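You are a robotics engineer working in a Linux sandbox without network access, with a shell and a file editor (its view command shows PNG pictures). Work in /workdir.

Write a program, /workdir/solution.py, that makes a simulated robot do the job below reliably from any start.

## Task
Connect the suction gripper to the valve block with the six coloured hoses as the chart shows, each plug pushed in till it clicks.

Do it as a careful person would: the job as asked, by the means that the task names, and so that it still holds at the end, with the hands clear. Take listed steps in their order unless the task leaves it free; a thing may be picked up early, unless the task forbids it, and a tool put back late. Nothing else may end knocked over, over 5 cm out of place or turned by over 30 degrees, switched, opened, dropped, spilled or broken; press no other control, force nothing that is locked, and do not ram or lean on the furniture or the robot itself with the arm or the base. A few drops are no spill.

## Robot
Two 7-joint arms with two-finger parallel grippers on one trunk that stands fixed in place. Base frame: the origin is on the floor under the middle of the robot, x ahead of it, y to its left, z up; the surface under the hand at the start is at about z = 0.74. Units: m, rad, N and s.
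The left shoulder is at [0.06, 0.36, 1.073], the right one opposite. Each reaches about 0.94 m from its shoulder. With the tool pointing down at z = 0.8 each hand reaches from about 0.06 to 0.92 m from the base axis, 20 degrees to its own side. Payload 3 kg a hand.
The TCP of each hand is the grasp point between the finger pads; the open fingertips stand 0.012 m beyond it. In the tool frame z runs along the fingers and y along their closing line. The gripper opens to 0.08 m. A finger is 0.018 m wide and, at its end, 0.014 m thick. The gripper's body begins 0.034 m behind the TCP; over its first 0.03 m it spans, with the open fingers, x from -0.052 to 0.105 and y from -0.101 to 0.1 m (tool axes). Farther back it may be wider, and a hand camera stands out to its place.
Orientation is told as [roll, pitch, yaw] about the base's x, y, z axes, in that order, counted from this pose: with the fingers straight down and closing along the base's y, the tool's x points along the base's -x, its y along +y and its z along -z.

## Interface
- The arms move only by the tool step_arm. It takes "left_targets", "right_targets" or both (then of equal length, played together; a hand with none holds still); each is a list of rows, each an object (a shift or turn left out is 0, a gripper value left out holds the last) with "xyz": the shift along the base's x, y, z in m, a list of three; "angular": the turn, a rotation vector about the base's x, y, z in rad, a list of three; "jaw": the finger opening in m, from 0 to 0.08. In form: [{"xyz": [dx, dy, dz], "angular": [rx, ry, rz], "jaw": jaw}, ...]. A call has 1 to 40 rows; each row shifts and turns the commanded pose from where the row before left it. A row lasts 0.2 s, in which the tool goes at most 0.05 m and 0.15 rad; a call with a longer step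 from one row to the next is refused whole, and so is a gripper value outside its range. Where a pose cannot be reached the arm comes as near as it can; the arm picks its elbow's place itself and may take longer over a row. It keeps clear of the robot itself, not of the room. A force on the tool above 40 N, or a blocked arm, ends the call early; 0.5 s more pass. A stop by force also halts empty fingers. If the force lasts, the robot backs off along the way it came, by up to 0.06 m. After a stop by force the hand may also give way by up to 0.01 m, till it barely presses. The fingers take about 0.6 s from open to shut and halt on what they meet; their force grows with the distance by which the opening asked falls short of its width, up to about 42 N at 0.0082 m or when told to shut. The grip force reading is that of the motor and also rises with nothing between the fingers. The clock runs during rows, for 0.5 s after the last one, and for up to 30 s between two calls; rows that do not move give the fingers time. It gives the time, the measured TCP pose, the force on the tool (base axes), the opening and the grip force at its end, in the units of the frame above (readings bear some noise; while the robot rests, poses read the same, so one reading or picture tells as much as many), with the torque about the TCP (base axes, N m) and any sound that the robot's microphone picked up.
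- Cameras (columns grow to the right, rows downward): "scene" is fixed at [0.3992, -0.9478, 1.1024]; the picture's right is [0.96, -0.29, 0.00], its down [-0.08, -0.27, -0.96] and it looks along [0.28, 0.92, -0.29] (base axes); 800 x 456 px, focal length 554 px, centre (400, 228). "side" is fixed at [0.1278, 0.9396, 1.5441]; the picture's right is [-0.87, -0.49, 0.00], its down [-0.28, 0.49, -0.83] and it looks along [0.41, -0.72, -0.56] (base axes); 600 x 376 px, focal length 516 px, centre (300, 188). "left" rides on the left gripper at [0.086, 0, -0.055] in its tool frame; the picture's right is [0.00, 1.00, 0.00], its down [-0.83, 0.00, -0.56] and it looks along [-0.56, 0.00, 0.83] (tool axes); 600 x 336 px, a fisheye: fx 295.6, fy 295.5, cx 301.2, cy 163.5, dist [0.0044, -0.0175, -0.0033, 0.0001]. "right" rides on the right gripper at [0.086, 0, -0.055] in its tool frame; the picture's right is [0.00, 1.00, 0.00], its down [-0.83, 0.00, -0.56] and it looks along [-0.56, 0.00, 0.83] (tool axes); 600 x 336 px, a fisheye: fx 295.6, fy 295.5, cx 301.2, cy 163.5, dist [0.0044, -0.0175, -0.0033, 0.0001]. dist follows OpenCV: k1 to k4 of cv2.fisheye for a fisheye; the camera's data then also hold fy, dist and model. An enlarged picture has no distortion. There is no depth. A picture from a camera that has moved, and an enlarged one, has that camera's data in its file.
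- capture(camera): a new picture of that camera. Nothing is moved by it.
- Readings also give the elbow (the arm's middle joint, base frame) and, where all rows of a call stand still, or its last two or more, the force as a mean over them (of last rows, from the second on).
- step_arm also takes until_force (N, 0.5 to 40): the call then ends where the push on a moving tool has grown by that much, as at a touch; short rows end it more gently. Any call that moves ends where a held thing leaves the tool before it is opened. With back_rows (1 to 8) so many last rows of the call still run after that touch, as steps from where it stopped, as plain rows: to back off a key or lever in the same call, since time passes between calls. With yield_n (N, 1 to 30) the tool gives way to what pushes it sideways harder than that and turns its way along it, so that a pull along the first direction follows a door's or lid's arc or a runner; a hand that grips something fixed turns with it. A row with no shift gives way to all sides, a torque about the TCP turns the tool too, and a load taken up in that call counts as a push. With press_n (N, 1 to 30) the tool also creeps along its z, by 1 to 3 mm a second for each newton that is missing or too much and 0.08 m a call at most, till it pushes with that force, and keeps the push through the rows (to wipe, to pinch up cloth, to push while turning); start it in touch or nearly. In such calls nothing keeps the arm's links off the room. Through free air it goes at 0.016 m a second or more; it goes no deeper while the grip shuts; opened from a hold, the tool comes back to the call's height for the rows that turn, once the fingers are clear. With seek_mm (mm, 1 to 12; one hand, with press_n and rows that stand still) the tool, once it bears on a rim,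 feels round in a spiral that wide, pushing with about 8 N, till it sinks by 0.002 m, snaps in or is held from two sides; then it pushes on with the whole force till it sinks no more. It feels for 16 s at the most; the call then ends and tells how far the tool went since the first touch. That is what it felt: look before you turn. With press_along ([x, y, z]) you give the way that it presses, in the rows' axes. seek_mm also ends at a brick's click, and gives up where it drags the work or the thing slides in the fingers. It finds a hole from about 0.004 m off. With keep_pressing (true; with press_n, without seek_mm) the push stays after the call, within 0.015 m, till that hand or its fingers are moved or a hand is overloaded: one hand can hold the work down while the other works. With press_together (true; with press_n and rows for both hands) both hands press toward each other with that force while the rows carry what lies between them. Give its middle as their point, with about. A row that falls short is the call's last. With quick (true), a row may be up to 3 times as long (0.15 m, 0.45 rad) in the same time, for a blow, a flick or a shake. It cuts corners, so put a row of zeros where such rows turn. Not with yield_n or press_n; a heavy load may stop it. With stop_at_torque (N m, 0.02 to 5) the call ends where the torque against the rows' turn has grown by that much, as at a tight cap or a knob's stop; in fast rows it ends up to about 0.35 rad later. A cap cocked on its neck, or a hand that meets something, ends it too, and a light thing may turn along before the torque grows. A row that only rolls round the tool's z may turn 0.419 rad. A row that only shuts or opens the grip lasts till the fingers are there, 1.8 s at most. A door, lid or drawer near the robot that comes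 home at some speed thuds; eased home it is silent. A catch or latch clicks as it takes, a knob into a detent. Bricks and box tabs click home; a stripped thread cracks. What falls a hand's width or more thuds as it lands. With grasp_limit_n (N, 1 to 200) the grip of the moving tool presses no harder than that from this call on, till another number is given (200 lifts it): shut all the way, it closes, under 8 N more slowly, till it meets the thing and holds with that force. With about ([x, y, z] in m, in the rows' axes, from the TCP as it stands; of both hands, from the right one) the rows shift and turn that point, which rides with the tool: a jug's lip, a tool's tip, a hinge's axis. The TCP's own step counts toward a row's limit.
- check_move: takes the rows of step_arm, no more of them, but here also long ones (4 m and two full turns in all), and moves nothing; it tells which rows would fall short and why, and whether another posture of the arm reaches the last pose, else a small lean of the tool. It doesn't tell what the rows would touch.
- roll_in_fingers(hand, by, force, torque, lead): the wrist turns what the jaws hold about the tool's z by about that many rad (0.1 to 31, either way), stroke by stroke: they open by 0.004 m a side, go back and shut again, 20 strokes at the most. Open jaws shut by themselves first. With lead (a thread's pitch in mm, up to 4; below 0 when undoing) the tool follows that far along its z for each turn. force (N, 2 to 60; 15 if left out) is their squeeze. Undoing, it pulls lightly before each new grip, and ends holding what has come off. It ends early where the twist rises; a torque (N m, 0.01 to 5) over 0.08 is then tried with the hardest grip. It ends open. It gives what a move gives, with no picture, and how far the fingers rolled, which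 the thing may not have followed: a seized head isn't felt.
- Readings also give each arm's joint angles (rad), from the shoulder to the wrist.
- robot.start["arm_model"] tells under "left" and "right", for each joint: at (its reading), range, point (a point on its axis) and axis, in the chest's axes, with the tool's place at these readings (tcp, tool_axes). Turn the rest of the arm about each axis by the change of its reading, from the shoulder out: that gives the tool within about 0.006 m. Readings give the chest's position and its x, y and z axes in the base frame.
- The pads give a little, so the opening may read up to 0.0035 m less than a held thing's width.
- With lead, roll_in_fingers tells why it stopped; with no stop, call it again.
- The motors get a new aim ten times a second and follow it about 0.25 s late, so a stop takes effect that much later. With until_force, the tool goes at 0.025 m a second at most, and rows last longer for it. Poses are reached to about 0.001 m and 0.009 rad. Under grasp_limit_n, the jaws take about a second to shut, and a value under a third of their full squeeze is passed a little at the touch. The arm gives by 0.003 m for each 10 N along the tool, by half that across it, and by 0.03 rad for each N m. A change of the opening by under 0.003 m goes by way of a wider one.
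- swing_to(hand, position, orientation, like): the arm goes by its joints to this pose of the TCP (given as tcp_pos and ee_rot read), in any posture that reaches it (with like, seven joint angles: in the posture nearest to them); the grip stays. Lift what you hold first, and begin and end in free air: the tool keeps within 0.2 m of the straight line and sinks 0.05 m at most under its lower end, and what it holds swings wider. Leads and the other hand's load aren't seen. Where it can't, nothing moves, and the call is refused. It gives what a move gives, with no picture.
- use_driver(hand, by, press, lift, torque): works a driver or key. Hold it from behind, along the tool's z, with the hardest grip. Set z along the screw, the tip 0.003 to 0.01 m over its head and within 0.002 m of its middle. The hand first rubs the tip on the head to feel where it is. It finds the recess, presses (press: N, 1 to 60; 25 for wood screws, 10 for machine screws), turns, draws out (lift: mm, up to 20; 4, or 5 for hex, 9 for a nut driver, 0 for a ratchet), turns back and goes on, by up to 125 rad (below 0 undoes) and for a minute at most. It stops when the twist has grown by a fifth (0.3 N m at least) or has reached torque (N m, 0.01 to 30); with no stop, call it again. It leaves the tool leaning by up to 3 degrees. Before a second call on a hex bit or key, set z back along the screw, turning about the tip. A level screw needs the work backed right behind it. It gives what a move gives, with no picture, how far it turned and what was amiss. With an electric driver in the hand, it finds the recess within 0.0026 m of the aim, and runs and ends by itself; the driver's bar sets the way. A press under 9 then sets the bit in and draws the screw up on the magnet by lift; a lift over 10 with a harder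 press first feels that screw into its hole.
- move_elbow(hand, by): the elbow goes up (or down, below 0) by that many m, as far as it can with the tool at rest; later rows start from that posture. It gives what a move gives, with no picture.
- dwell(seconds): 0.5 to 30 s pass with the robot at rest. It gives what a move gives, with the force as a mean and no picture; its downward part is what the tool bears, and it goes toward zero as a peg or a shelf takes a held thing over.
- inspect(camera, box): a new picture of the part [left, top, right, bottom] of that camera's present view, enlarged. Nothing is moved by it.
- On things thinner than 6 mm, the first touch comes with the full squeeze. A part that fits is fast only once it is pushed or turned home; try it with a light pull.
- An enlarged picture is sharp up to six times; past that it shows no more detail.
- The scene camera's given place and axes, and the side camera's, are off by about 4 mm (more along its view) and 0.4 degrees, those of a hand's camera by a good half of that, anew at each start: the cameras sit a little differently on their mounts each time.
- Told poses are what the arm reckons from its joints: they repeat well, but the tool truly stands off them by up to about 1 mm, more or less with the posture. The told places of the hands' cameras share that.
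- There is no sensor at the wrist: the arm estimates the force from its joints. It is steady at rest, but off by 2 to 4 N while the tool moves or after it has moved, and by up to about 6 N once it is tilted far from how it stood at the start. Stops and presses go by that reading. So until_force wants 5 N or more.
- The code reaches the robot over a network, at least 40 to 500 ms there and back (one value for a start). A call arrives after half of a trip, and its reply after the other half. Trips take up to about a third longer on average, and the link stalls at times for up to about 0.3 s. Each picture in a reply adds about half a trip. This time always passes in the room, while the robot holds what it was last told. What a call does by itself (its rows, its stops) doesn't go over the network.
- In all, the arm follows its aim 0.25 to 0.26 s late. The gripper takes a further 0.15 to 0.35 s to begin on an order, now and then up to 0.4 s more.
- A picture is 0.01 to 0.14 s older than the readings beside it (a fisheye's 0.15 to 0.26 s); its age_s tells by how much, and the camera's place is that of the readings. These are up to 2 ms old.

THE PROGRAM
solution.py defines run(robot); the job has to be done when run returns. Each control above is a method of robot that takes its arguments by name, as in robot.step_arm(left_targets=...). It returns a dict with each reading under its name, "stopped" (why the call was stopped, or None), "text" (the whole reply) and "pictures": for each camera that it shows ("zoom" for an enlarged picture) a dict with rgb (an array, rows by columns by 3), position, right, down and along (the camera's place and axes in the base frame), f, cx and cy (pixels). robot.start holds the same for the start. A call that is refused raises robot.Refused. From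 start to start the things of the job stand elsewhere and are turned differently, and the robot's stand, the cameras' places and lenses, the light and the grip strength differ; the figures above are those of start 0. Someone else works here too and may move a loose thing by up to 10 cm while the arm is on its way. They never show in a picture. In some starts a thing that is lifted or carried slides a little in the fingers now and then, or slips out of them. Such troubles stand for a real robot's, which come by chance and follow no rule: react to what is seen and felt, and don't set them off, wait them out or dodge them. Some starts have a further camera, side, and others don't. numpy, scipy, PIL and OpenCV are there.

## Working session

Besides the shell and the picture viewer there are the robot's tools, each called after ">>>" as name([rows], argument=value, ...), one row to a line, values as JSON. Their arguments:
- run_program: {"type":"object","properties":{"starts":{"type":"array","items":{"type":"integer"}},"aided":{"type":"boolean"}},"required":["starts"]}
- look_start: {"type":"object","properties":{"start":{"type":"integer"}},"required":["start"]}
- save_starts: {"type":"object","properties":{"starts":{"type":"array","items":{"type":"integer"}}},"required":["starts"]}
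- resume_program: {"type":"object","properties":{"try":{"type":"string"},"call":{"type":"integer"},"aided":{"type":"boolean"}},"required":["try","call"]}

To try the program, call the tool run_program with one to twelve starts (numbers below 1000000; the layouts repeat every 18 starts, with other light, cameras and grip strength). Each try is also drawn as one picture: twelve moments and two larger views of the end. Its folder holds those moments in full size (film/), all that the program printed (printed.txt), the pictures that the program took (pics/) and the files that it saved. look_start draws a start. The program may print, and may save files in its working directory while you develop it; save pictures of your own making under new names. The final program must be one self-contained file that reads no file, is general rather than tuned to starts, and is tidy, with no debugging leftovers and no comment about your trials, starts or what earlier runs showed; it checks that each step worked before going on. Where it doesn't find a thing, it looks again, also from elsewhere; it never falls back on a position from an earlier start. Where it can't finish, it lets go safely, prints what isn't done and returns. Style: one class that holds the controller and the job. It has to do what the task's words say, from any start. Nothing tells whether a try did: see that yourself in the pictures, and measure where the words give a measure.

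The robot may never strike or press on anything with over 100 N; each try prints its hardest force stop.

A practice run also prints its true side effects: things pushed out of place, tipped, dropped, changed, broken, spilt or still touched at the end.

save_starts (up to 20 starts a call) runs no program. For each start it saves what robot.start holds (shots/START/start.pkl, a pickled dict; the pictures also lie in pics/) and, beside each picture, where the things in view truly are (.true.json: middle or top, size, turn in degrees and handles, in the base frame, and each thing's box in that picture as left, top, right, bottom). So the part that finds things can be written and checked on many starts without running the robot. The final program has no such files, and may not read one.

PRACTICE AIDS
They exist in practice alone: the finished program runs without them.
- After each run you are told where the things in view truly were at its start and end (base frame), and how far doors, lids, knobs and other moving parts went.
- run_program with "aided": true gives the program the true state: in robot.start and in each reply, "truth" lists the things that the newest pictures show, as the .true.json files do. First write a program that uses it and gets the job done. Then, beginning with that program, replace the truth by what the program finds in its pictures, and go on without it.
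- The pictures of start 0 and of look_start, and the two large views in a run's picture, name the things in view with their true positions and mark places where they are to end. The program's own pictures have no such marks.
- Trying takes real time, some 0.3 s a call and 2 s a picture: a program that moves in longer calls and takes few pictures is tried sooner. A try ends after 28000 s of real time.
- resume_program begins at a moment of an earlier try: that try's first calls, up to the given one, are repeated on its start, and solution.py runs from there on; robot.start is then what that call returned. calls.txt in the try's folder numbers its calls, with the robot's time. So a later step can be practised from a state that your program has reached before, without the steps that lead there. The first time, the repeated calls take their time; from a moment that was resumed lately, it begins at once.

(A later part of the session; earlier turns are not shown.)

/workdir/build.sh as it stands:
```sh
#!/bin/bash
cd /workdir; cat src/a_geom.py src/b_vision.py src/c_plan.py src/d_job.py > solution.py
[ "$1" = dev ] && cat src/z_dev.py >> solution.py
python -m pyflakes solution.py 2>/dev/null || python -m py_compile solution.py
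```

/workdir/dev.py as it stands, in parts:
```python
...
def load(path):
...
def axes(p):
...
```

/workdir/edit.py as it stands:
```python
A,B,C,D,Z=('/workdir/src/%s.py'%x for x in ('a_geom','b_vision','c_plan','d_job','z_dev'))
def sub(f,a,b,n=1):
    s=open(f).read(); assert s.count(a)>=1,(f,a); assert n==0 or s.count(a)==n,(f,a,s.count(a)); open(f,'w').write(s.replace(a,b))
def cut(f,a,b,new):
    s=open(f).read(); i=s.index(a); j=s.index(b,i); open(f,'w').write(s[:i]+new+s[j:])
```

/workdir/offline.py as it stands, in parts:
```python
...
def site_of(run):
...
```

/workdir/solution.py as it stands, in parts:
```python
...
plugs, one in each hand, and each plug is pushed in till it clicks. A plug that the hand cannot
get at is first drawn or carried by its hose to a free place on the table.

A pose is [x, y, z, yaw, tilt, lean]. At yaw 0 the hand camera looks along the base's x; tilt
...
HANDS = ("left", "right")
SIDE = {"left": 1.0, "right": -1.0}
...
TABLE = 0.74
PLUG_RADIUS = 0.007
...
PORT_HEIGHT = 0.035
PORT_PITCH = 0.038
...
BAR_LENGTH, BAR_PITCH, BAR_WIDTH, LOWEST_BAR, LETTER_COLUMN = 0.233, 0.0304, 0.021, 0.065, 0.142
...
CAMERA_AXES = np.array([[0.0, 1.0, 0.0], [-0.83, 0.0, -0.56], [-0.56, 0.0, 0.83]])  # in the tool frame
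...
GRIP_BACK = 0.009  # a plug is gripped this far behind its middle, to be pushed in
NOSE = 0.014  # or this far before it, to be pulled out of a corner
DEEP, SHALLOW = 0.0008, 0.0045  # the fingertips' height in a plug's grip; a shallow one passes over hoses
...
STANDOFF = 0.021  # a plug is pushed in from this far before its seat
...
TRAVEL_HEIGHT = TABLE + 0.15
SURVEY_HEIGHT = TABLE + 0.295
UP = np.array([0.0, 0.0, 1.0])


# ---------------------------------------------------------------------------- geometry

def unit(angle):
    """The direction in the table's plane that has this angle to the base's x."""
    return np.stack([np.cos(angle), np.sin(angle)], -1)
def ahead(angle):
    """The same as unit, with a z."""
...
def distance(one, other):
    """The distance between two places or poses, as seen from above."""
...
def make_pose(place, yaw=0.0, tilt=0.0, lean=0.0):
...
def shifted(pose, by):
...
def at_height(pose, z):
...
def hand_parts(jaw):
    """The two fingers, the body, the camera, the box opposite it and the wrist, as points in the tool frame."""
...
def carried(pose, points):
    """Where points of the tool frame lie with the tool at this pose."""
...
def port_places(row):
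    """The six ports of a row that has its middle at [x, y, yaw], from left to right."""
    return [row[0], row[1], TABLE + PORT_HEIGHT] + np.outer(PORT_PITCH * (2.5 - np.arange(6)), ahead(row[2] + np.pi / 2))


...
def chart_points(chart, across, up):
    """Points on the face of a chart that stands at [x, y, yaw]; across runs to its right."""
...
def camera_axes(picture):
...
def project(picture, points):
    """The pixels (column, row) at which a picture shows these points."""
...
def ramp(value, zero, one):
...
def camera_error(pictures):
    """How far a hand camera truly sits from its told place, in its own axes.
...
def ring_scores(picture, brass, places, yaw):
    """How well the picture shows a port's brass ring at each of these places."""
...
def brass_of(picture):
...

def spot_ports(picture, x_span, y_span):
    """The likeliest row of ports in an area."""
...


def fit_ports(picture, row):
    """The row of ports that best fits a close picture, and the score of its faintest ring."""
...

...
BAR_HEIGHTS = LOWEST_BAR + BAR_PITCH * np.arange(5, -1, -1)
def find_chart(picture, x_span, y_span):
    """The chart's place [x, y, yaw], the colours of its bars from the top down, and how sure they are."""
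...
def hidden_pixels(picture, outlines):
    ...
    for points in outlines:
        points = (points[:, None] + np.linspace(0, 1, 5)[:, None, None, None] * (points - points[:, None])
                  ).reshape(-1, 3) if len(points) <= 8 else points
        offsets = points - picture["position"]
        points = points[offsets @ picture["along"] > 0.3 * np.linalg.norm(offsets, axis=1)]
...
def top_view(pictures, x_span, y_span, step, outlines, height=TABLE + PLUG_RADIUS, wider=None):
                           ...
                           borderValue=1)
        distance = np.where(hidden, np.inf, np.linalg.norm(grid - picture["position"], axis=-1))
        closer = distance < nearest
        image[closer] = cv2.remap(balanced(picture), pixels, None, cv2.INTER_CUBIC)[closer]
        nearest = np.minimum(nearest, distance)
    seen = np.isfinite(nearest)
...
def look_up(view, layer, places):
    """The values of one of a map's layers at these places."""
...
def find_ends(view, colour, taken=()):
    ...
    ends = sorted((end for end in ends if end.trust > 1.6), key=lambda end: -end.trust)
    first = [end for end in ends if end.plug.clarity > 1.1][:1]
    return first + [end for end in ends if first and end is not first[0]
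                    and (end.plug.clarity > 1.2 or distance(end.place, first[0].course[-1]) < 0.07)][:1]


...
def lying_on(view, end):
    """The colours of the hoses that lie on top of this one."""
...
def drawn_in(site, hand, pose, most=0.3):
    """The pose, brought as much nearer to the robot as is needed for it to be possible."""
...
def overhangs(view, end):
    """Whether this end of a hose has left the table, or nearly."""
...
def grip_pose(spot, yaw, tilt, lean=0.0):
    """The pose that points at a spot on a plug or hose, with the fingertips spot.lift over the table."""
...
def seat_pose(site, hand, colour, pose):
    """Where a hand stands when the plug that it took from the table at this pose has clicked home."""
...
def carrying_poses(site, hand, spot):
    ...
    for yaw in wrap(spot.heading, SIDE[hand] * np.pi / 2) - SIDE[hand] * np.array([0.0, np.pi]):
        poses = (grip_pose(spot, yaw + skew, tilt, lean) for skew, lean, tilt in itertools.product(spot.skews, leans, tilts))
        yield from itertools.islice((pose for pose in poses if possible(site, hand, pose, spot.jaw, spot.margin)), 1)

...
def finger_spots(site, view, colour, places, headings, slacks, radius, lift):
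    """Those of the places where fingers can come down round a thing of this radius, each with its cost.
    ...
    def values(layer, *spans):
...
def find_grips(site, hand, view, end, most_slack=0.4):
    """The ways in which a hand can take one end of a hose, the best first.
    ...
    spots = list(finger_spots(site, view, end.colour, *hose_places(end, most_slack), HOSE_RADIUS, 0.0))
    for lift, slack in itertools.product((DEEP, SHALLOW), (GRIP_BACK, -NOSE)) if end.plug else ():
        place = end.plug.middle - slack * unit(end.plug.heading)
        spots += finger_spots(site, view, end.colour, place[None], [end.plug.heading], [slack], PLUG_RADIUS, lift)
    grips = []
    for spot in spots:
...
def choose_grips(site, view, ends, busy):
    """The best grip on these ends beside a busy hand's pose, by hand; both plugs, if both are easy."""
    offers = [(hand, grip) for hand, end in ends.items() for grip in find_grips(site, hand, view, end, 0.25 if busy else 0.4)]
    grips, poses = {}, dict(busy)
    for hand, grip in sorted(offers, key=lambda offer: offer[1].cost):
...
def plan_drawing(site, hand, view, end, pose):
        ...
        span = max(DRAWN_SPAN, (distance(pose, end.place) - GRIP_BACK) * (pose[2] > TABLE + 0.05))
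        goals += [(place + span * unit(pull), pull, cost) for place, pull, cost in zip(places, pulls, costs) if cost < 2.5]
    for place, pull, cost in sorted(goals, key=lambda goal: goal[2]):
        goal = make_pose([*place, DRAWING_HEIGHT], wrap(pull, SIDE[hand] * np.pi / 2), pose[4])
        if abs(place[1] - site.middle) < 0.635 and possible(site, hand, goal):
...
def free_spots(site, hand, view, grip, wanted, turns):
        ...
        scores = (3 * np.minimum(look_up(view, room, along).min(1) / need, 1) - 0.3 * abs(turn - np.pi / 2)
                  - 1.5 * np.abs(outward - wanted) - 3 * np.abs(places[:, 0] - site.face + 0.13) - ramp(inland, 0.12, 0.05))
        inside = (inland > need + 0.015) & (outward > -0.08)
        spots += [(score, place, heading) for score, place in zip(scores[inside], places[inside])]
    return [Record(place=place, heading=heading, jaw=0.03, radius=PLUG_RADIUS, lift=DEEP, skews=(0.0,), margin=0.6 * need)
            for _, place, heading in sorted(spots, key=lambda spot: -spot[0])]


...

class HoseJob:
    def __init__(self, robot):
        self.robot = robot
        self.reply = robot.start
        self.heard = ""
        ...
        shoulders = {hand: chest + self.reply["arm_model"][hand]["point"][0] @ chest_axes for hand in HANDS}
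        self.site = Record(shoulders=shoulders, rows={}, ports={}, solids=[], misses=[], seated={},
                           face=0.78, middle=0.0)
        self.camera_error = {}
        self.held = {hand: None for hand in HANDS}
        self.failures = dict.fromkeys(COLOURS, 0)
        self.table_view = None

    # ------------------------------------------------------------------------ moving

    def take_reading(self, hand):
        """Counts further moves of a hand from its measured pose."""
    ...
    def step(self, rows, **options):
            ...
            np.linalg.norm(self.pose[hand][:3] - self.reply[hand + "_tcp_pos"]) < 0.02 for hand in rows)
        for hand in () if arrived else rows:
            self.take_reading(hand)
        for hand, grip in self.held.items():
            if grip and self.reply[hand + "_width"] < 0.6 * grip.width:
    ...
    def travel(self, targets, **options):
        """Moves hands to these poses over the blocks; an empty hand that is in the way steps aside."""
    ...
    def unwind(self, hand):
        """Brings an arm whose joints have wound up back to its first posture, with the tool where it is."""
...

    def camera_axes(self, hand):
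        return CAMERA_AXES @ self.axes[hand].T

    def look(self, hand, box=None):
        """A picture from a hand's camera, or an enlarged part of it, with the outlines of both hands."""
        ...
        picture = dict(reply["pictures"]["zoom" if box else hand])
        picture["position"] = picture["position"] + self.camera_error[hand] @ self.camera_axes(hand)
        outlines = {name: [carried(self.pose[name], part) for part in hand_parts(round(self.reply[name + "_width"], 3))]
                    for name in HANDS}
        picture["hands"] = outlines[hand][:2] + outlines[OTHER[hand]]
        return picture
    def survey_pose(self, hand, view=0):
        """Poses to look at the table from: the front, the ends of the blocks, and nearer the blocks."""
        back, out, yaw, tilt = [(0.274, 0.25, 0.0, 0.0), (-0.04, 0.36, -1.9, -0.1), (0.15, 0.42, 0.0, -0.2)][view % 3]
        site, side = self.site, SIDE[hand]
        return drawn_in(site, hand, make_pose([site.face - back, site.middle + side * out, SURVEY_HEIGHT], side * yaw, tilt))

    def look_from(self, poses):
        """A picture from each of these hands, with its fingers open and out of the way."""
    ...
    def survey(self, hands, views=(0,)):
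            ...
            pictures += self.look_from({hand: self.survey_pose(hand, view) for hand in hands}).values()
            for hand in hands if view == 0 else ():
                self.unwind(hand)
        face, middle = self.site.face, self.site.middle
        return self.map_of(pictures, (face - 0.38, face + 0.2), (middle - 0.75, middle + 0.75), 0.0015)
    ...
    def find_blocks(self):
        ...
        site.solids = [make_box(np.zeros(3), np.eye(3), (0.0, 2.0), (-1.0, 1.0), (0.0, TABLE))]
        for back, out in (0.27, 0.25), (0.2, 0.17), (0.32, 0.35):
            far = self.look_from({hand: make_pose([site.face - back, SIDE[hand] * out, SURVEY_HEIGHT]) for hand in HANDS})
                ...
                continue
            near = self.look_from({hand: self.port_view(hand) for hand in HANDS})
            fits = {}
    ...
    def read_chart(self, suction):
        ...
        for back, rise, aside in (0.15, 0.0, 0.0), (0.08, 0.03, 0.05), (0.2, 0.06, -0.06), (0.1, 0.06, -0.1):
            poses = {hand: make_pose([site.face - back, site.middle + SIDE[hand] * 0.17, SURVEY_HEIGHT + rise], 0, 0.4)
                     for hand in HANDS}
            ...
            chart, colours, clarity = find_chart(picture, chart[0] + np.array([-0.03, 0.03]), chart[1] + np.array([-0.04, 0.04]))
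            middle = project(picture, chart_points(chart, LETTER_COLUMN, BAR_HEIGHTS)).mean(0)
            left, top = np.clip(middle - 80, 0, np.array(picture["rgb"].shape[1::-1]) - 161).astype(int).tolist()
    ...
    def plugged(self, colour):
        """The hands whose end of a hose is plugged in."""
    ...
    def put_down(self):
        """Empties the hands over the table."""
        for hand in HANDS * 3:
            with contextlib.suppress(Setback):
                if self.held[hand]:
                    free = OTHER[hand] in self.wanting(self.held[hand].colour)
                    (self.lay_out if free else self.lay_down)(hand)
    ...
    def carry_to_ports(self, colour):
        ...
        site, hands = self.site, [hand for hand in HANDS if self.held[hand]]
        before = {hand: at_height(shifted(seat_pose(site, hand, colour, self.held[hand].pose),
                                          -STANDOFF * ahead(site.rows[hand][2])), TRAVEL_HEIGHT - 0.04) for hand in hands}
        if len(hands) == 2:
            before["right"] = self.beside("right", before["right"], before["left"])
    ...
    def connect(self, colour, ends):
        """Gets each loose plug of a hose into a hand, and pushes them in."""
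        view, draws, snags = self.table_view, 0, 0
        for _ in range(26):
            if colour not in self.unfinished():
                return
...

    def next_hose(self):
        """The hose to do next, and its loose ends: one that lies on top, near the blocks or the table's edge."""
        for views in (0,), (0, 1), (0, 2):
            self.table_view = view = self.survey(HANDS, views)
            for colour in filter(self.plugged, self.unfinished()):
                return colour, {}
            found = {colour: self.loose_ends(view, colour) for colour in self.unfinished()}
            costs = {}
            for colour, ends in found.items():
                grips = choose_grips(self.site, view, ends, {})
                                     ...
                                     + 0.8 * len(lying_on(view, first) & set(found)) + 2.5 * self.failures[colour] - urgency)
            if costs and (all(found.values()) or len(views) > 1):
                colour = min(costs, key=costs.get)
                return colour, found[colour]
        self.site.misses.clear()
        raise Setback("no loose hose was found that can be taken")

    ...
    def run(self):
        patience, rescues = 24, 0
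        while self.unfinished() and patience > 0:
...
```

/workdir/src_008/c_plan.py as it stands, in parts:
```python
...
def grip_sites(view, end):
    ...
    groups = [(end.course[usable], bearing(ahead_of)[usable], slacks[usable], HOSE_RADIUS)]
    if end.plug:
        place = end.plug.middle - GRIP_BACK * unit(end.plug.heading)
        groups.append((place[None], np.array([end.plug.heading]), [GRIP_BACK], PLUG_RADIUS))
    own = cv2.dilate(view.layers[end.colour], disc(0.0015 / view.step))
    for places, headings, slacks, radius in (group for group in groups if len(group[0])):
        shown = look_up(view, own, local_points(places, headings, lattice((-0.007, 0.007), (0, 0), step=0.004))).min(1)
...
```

```bash
cd /workdir && cat > /tmp/e1.py <<'E'
exec(open('/workdir/edit.py').read())
# ---- a_geom
sub(A,'''get at is first drawn or carried by its hose to a free place on the table.
''','''get at is first drawn or carried by its hose to a free place on the table. If one plug of a hose
is lost when the other is already in, that one is pulled out again and the hose is done anew.
''')
sub(A,'''    return [row[0], row[1], TABLE + PORT_HEIGHT] + np.outer(PORT_PITCH * (2.5 - np.arange(6)), ahead(row[2] + np.pi / 2))
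''','''    offsets = np.outer(PORT_PITCH * (2.5 - np.arange(6)), ahead(row[2] + np.pi / 2))
    return offsets + [row[0], row[1], TABLE + PORT_HEIGHT]
''')
sub(A,'''UP = np.array([0.0, 0.0, 1.0])
''','''UP = np.array([0.0, 0.0, 1.0])
SEARCH_AREA = (0.62, 0.98), (-0.65, 0.65)  # the spans of x and y in which the blocks are looked for

# How long the robot keeps at it.
PATIENCE = 24  # turns at a hose in all; a turn in which no hose is found counts as five
MOST_STEPS = 26  # looks, grips and draws in one turn
''')
# ---- b_vision
cut(B,'def spot_ports','def fit_ports','''def spot_ports(pictures):
    """The two likeliest rows of ports in the pictures, each by the hand on its side."""
    step = 0.002
    xs, ys = (np.arange(*span, step) for span in SEARCH_AREA)
    grid = np.stack(np.broadcast_arrays(xs[:, None], ys, TABLE + PORT_HEIGHT), -1)
    rings = np.max([ring_scores(picture, brass_of(picture), grid, 0.0) for picture in pictures], 0, initial=0) ** 0.7
    yaws = np.arange(-0.3, 0.31, 0.03)
    patterns = [np.round(port_places([0, 0, yaw])[:, :2] / step).astype(int) for yaw in yaws]
    totals = np.array([sum(np.roll(rings, -offset, (0, 1)) for offset in pattern) for pattern in patterns])
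    rows = []
    for _ in HANDS:
        k, i, j = np.unravel_index(totals.argmax(), totals.shape)
        rows.append(np.array([xs[i], ys[j], yaws[k]]))
        totals[:, :, np.abs(ys - ys[j]) < 7 * PORT_PITCH] = 0
    return dict(zip(HANDS, sorted(rows, key=lambda row: -row[1])))


''')
sub(B,'''        points = (points[:, None] + np.linspace(0, 1, 5)[:, None, None, None] * (points - points[:, None])
                  ).reshape(-1, 3) if len(points) <= 8 else points
''','''        if len(points) <= 8:  # only a box's corners; its edges bulge in a fisheye picture
            points = np.linspace(points[:, None], points[None], 5).reshape(-1, 3)
''')
sub(B,'''        distance = np.where(hidden, np.inf, np.linalg.norm(grid - picture["position"], axis=-1))
        closer = distance < nearest
''','''        ranges = np.where(hidden, np.inf, np.linalg.norm(grid - picture["position"], axis=-1))
        closer = ranges < nearest
''')
sub(B,'nearest = np.minimum(nearest, distance)','nearest = np.minimum(nearest, ranges)')
sub(B,'''    first = [end for end in ends if end.plug.clarity > 1.1][:1]
    return first + [end for end in ends if first and end is not first[0]
                    and (end.plug.clarity > 1.2 or distance(end.place, first[0].course[-1]) < 0.07)][:1]
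''','''    first = next((end for end in ends if end.plug.clarity > 1.1), None)
    if not first:
        return []
    others = [end for end in ends if end is not first
              and (end.plug.clarity > 1.2 or distance(end.place, first.course[-1]) < 0.07)]
    return [first, *others[:1]]
''')
# ---- c_plan
sub(C,'''        poses = (grip_pose(spot, yaw + skew, tilt, lean) for skew, lean, tilt in itertools.product(spot.skews, leans, tilts))
''','''        poses = (grip_pose(spot, yaw + skew, tilt, lean) for skew in spot.skews for lean in leans for tilt in tilts)
''')
sub(C,'''    for lift, slack in itertools.product((DEEP, SHALLOW), (GRIP_BACK, -NOSE)) if end.plug else ():
        place = end.plug.middle - slack * unit(end.plug.heading)
        spots += finger_spots(site, view, end.colour, place[None], [end.plug.heading], [slack], PLUG_RADIUS, lift)
''','''    if end.plug:
        for lift, slack in itertools.product((DEEP, SHALLOW), (GRIP_BACK, -NOSE)):
            place = end.plug.middle - slack * unit(end.plug.heading)
            spots += finger_spots(site, view, end.colour, place[None], [end.plug.heading], [slack], PLUG_RADIUS, lift)
''')
sub(C,'''    offers = [(hand, grip) for hand, end in ends.items() for grip in find_grips(site, hand, view, end, 0.25 if busy else 0.4)]
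''','''    most_slack = 0.25 if busy else 0.4
    offers = [(hand, grip) for hand, end in ends.items() for grip in find_grips(site, hand, view, end, most_slack)]
''')
sub(C,'''        goals += [(place + span * unit(pull), pull, cost) for place, pull, cost in zip(places, pulls, costs) if cost < 2.5]
''','''        goals += [(place + span * unit(pull), pull, cost)
                  for place, pull, cost in zip(places, pulls, costs) if cost < 2.5]
''')
sub(C,'''                  - 1.5 * np.abs(outward - wanted) - 3 * np.abs(places[:, 0] - site.face + 0.13) - ramp(inland, 0.12, 0.05))
''','''                  - 1.5 * np.abs(outward - wanted) - 3 * np.abs(places[:, 0] - site.face + 0.13)
                  - ramp(inland, 0.12, 0.05))
''')
sub(C,'''    return [Record(place=place, heading=heading, jaw=0.03, radius=PLUG_RADIUS, lift=DEEP, skews=(0.0,), margin=0.6 * need)
            for _, place, heading in sorted(spots, key=lambda spot: -spot[0])]
''','''    return [Record(place=place, heading=heading, jaw=0.03, radius=PLUG_RADIUS, lift=DEEP, skews=(0.0,),
                   margin=0.6 * need) for _, place, heading in sorted(spots, key=lambda spot: -spot[0])]
''')
# ---- d_job
sub(D,'''class HoseJob:
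    def __init__''','''class HoseJob:
    """Moves the robot, and keeps what it has found and done."""

    def __init__''')
sub(D,'''        self.site = Record(shoulders=shoulders, rows={}, ports={}, solids=[], misses=[], seated={},
                           face=0.78, middle=0.0)
''','''        self.site = Record(
            shoulders=shoulders,
            rows={},  # by hand: the row of ports on its side
            face=None,  # the x of the blocks' fronts
            middle=None,  # the y between the two blocks
            ports={},  # by hand and colour: the number of the port
            solids=[],  # the blocks and the chart
            seated={},  # by (colour, hand): the plugs that have clicked home
            misses=[])  # the colours and places of grips that failed
''')
sub(D,'''        for hand in () if arrived else rows:
            self.take_reading(hand)
''','''        if not arrived:
            for hand in rows:
                self.take_reading(hand)
''')
sub(D,'''    def camera_axes(self, hand):
        return CAMERA_AXES @ self.axes[hand].T

''','')
sub(D,'''self.camera_error[hand] @ self.camera_axes(hand)
        outlines = {name: [carried(self.pose[name], part) for part in hand_parts(round(self.reply[name + "_width"], 3))]
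                    for name in HANDS}
''','''self.camera_error[hand] @ CAMERA_AXES @ self.axes[hand].T
        parts = {name: hand_parts(round(self.reply[name + "_width"], 3)) for name in HANDS}
        outlines = {name: [carried(self.pose[name], part) for part in parts[name]] for name in HANDS}
''')
sub(D,'''        site, side = self.site, SIDE[hand]
        return drawn_in(site, hand, make_pose([site.face - back, site.middle + side * out, SURVEY_HEIGHT], side * yaw, tilt))
''','''        place = [self.site.face - back, self.site.middle + SIDE[hand] * out, SURVEY_HEIGHT]
        return drawn_in(self.site, hand, make_pose(place, SIDE[hand] * yaw, tilt))
''')
sub(D,'[(0.274, 0.25, 0.0, 0.0), (-0.04, 0.36, -1.9, -0.1), (0.15, 0.42, 0.0, -0.2)][view % 3]','[(0.274, 0.25, 0.0, 0.0), (-0.04, 0.36, -1.9, -0.1), (0.15, 0.42, 0.0, -0.2)][view]')
sub(D,'''            for hand in hands if view == 0 else ():
                self.unwind(hand)
''','''            if view == 0:
                for hand in hands:
                    self.unwind(hand)
''')
cut(D,'        for back, out in (0.27, 0.25)','            near = self.look_from({hand: self.port_view','''        for x, out in (0.51, 0.25), (0.58, 0.17), (0.46, 0.35):
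            far = self.look_from({hand: make_pose([x, SIDE[hand] * out, SURVEY_HEIGHT]) for hand in HANDS})
            site.rows = spot_ports(far.values())
''')
cut(D,'            poses = {hand: make_pose([site.face - back, site.middle + SIDE[hand] * 0.17','            middle = project(picture','''            x, z = site.face - back, SURVEY_HEIGHT + rise
            poses = {hand: make_pose([x, site.middle + SIDE[hand] * 0.17, z], tilt=0.4) for hand in HANDS}
            fits = [find_chart(picture, *spans) for picture in self.look_from(poses).values()]
            chart, _, _ = max(fits, key=lambda fit: fit[2])
            column = chart_points(chart, LETTER_COLUMN, BAR_HEIGHTS)
            y = column[:, 1].mean() + aside
            hand = "left" if y > 0 else "right"
            pose = make_pose([min(x, column[-1, 0] - 0.25), y, z], tilt=0.4)
            picture = self.look_from({hand: drawn_in(site, hand, pose)})[hand]
            chart, colours, clarity = find_chart(picture, *(chart[:2, None] + [[-0.03, 0.03], [-0.04, 0.04]]))
''')
sub(D,'''        """Empties the hands over the table."""
''','''        """Empties the hands over the table; a hand that cannot lay its hose down in three goes just opens."""
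''')
sub(D,'''        before = {hand: at_height(shifted(seat_pose(site, hand, colour, self.held[hand].pose),
                                          -STANDOFF * ahead(site.rows[hand][2])), TRAVEL_HEIGHT - 0.04) for hand in hands}
''','''        seats = {hand: seat_pose(site, hand, colour, self.held[hand].pose) for hand in hands}
        before = {hand: at_height(shifted(seat, -STANDOFF * ahead(seat[3])), TRAVEL_HEIGHT - 0.04)
                  for hand, seat in seats.items()}
''')
sub(D,'''        """Gets each loose plug of a hose into a hand, and pushes them in."""
''','''        """Gets each loose plug of a hose into a hand, and pushes them in.

        While one hand holds its plug, it draws the hose till the other plug lies where it can be taken."""
''')
sub(D,'for _ in range(26):','for _ in range(MOST_STEPS):')
sub(D,'''            for colour in filter(self.plugged, self.unfinished()):
                return colour, {}
''','''            half_done = [colour for colour in self.unfinished() if self.plugged(colour)]
            if half_done:
                return half_done[0], {}
''')
cut(D,'            costs = {}\n            for colour, ends in found.items():','            if costs and (all(found','''            costs = {colour: self.hose_cost(colour, ends) for colour, ends in found.items()}
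''')
sub(D,'''            if costs and (all(found.values()) or len(views) > 1):
                colour = min(costs, key=costs.get)
                return colour, found[colour]
''','''            colour = min(costs, key=costs.get)
            if costs[colour] < np.inf and (all(found.values()) or len(views) > 1):
                return colour, found[colour]
''')
sub(D,'''    def next_hose(self):
        """The hose to do next, and its loose ends: one that lies on top, near the blocks or the table's edge."""
''','''    def hose_cost(self, colour, ends):
        """Low for a hose that is easy to take and lies on top, near the blocks or at the table's edge."""
        view = self.table_view
        grips = choose_grips(self.site, view, ends, {})
        if not grips:
            return np.inf
        first = max(ends.values(), key=lambda end: end.trust)
        effort = sum(grips[hand].cost if hand in grips else 1.5 for hand in ends)
        depth = self.site.face - np.percentile(first.course[:, 0], [50, 100]).mean()
        cover = len(lying_on(view, first) & set(self.unfinished()))
        urgency = (4 * (look_up(view, view.inland, first.course).min() < 0.02)
                   + 6 * any(overhangs(view, end) for end in ends.values()))
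        return 0.3 * effort + 30 * depth + 0.8 * cover + 2.5 * self.failures[colour] - urgency

    def next_hose(self):
        """The hose to do next, and its loose ends; looks from more places while some hose is not seen."""
''')
sub(D,'patience, rescues = 24, 0','patience, rescues = PATIENCE, 0')
sub(D,'''        with contextlib.suppress(Setback):
            self.travel({hand: self.survey_pose(hand) for hand in HANDS})
''','''        if self.site.ports:
            with contextlib.suppress(Setback):
                self.travel({hand: self.survey_pose(hand) for hand in HANDS})
''')
E
python /tmp/e1.py && ./build.sh && awk 'length>120{print FILENAME": "FNR": "length}' src/[a-d]*.py; wc solution.py
cat > /tmp/tspot.py <<'E'
import sys,time; sys.path.insert(0,'/workdir')
exec(open('/workdir/offline.py').read())
import os
for run in sorted(glob.glob('/workdir/runs/01[2467]_start*')):
    try: s=site_of(run)
    except Exception as e: print(run,'no log',e); continue
    P=[dev.load(run+'/pics/002_left'),dev.load(run+'/pics/003_right')]
    t=time.time(); r=spot_ports(P)
    print(os.path.basename(run),*[((r[h]-s.rows[h])*[1e3,1e3,1]).round(2) for h in HANDS],'%.1f s'%(time.time()-t))
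E
python /tmp/tspot.py
```

```text
 1471  9040 76437 solution.py
012_start1 [1.7 0.8 0. ] [-1.7 -2.5 -0. ] 1.4 s
012_start10 [ 4.  -1.1  0. ] [-3.4  1.7 -0. ] 1.2 s
012_start16 [-0.1   1.3  -0.03] [-4.2 -0.9 -0. ] 1.1 s
012_start17 [-4.4 -2.7  0. ] [-3.9 -1.3 -0. ] 1.1 s
012_start3 [-0.9  0.   0. ] [ 4.1 -0.6  0. ] 1.1 s
012_start4 [-1.2 -0.9  0. ] [-1.8  1.4  0. ] 1.1 s
012_start7 [-3.8  -1.6  -0.02] [-3.2  1.7 -0. ] 1.1 s
012_start9 [-2.2  -1.1  -0.01] [-2.7 -1.9  0. ] 1.2 s
014_start108 [ 0.6  -3.8   0.01] [-0.5 -2.8 -0. ] 1.1 s
014_start109 [ 0.7  -0.3   0.03] [ 1.3 -4.6  0. ] 1.2 s
014_start110 [1.2 2.  0. ] [-3.   1.1 -0. ] 1.2 s
014_start112 [-1.5  0.7 -0. ] [ 0.4 -1.5  0. ] 1.1 s
014_start113 [ 0.7  0.  -0. ] [ 0.6  -1.5   0.01] 1.1 s
014_start114 [ 2.9 -0.2  0. ] [-2.5  -0.8   0.01] 1.1 s
014_start116 [-3.   -2.8  -0.02] [-1.5  0.8  0. ] 1.1 s
014_start119 [ 1.3 -1.5  0. ] [-1.7  2.  -0. ] 1.1 s
014_start120 [ 2.2  -1.9   0.01] [-0.5  0.6  0. ] 1.2 s
014_start121 [0.4 2.1 0. ] [-1.9  0.   0. ] 1.1 s
014_start122 [-2.9  -2.    0.01] [-4.8 -0.8  0. ] 1.2 s
014_start123 [-4.4  3.5 -0. ] [ 4.5  -3.5   0.01] 1.2 s
016_start504 [ 3.3  0.  -0. ] [-2.  0.  0.] 1.2 s
016_start505 [3.7  1.1  0.04] [ 2.9 -2.5  0. ] 1.2 s
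016_start506 [ 2.  0. -0.] [-0.6 -2.   0. ] 1.1 s
016_start507 [-5.4   0.2   0.03] [-0.6  0.6  0. ] 1.2 s
016_start511 [-3.8   0.2   0.03] [-3.2  3.8 -0. ] 1.2 s
016_start513 [-0.3  0.4  0. ] [ 0.9 -0.7  0. ] 1.1 s
016_start520 [ 0.7   1.9  -0.01] [-1.2   1.8  -0.01] 1.3 s
016_start521 [-1.  -1.3  0. ] [-1.7   1.4  -0.01] 1.2 s
017_start504 [ 3.2 -0.1 -0. ] [-2.  0.  0.] 1.2 s
017_start505 [3.7  1.2  0.04] [ 2.9 -2.5  0. ] 1.1 s
017_start506 [ 1.7 -0.1 -0. ] [-0.7 -2.   0. ] 1.2 s
017_start507 [-7.4   0.1   0.03] [-2.7  0.6  0. ] 1.2 s
017_start511 [-3.8   0.2   0.03] [-3.1  3.8 -0. ] 1.2 s
017_start513 [-0.5  0.3  0. ] [ 0.6 -0.8  0. ] 1.2 s
017_start514 [ 0.4 -2.7 -0. ] [-4.  -0.8 -0. ] 1.1 s
017_start521 [-1.7 -1.1  0. ] [-1.9   1.5  -0.01] 1.3 s
```

```bash
cd /workdir && cat > /tmp/tspot.py <<'E'
import sys,time; sys.path.insert(0,'/workdir')
exec(open('/workdir/offline.py').read())
import os
worst=0
for run in sorted(glob.glob('/workdir/runs/01[2467]_start*')):
    s=site_of(run)
    P=[dev.load(run+'/pics/002_left'),dev.load(run+'/pics/003_right')]
    N=dict(left=dev.load(run+'/pics/006_left'),right=dev.load(run+'/pics/007_right')) if os.path.exists(run+'/pics/006_left.png') else None
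    if not N: print(run,'skip'); continue
    r=spot_ports(P); out=[]
    for h in HANDS:
        N[h]['position']=N[h]['position']+s.err[h]@camera_axes(N[h])
        f,sc=fit_ports(N[h],r[h]); d=(f-s.rows[h])*[1e3,1e3,100]; worst=max(worst,abs(d).max()); out.append((d.round(1),round(float(sc),2)))
    if max(abs(o[0]).max() for o in out)>.25 or min(o[1] for o in out)<.4: print(os.path.basename(run),out)
print('worst',worst)
E
python /tmp/tspot.py
```

```text
worst 0.10515120604659423
```

```bash
cd /workdir && ./build.sh dev && cp -r src src_018
```

```text
(no output)
```

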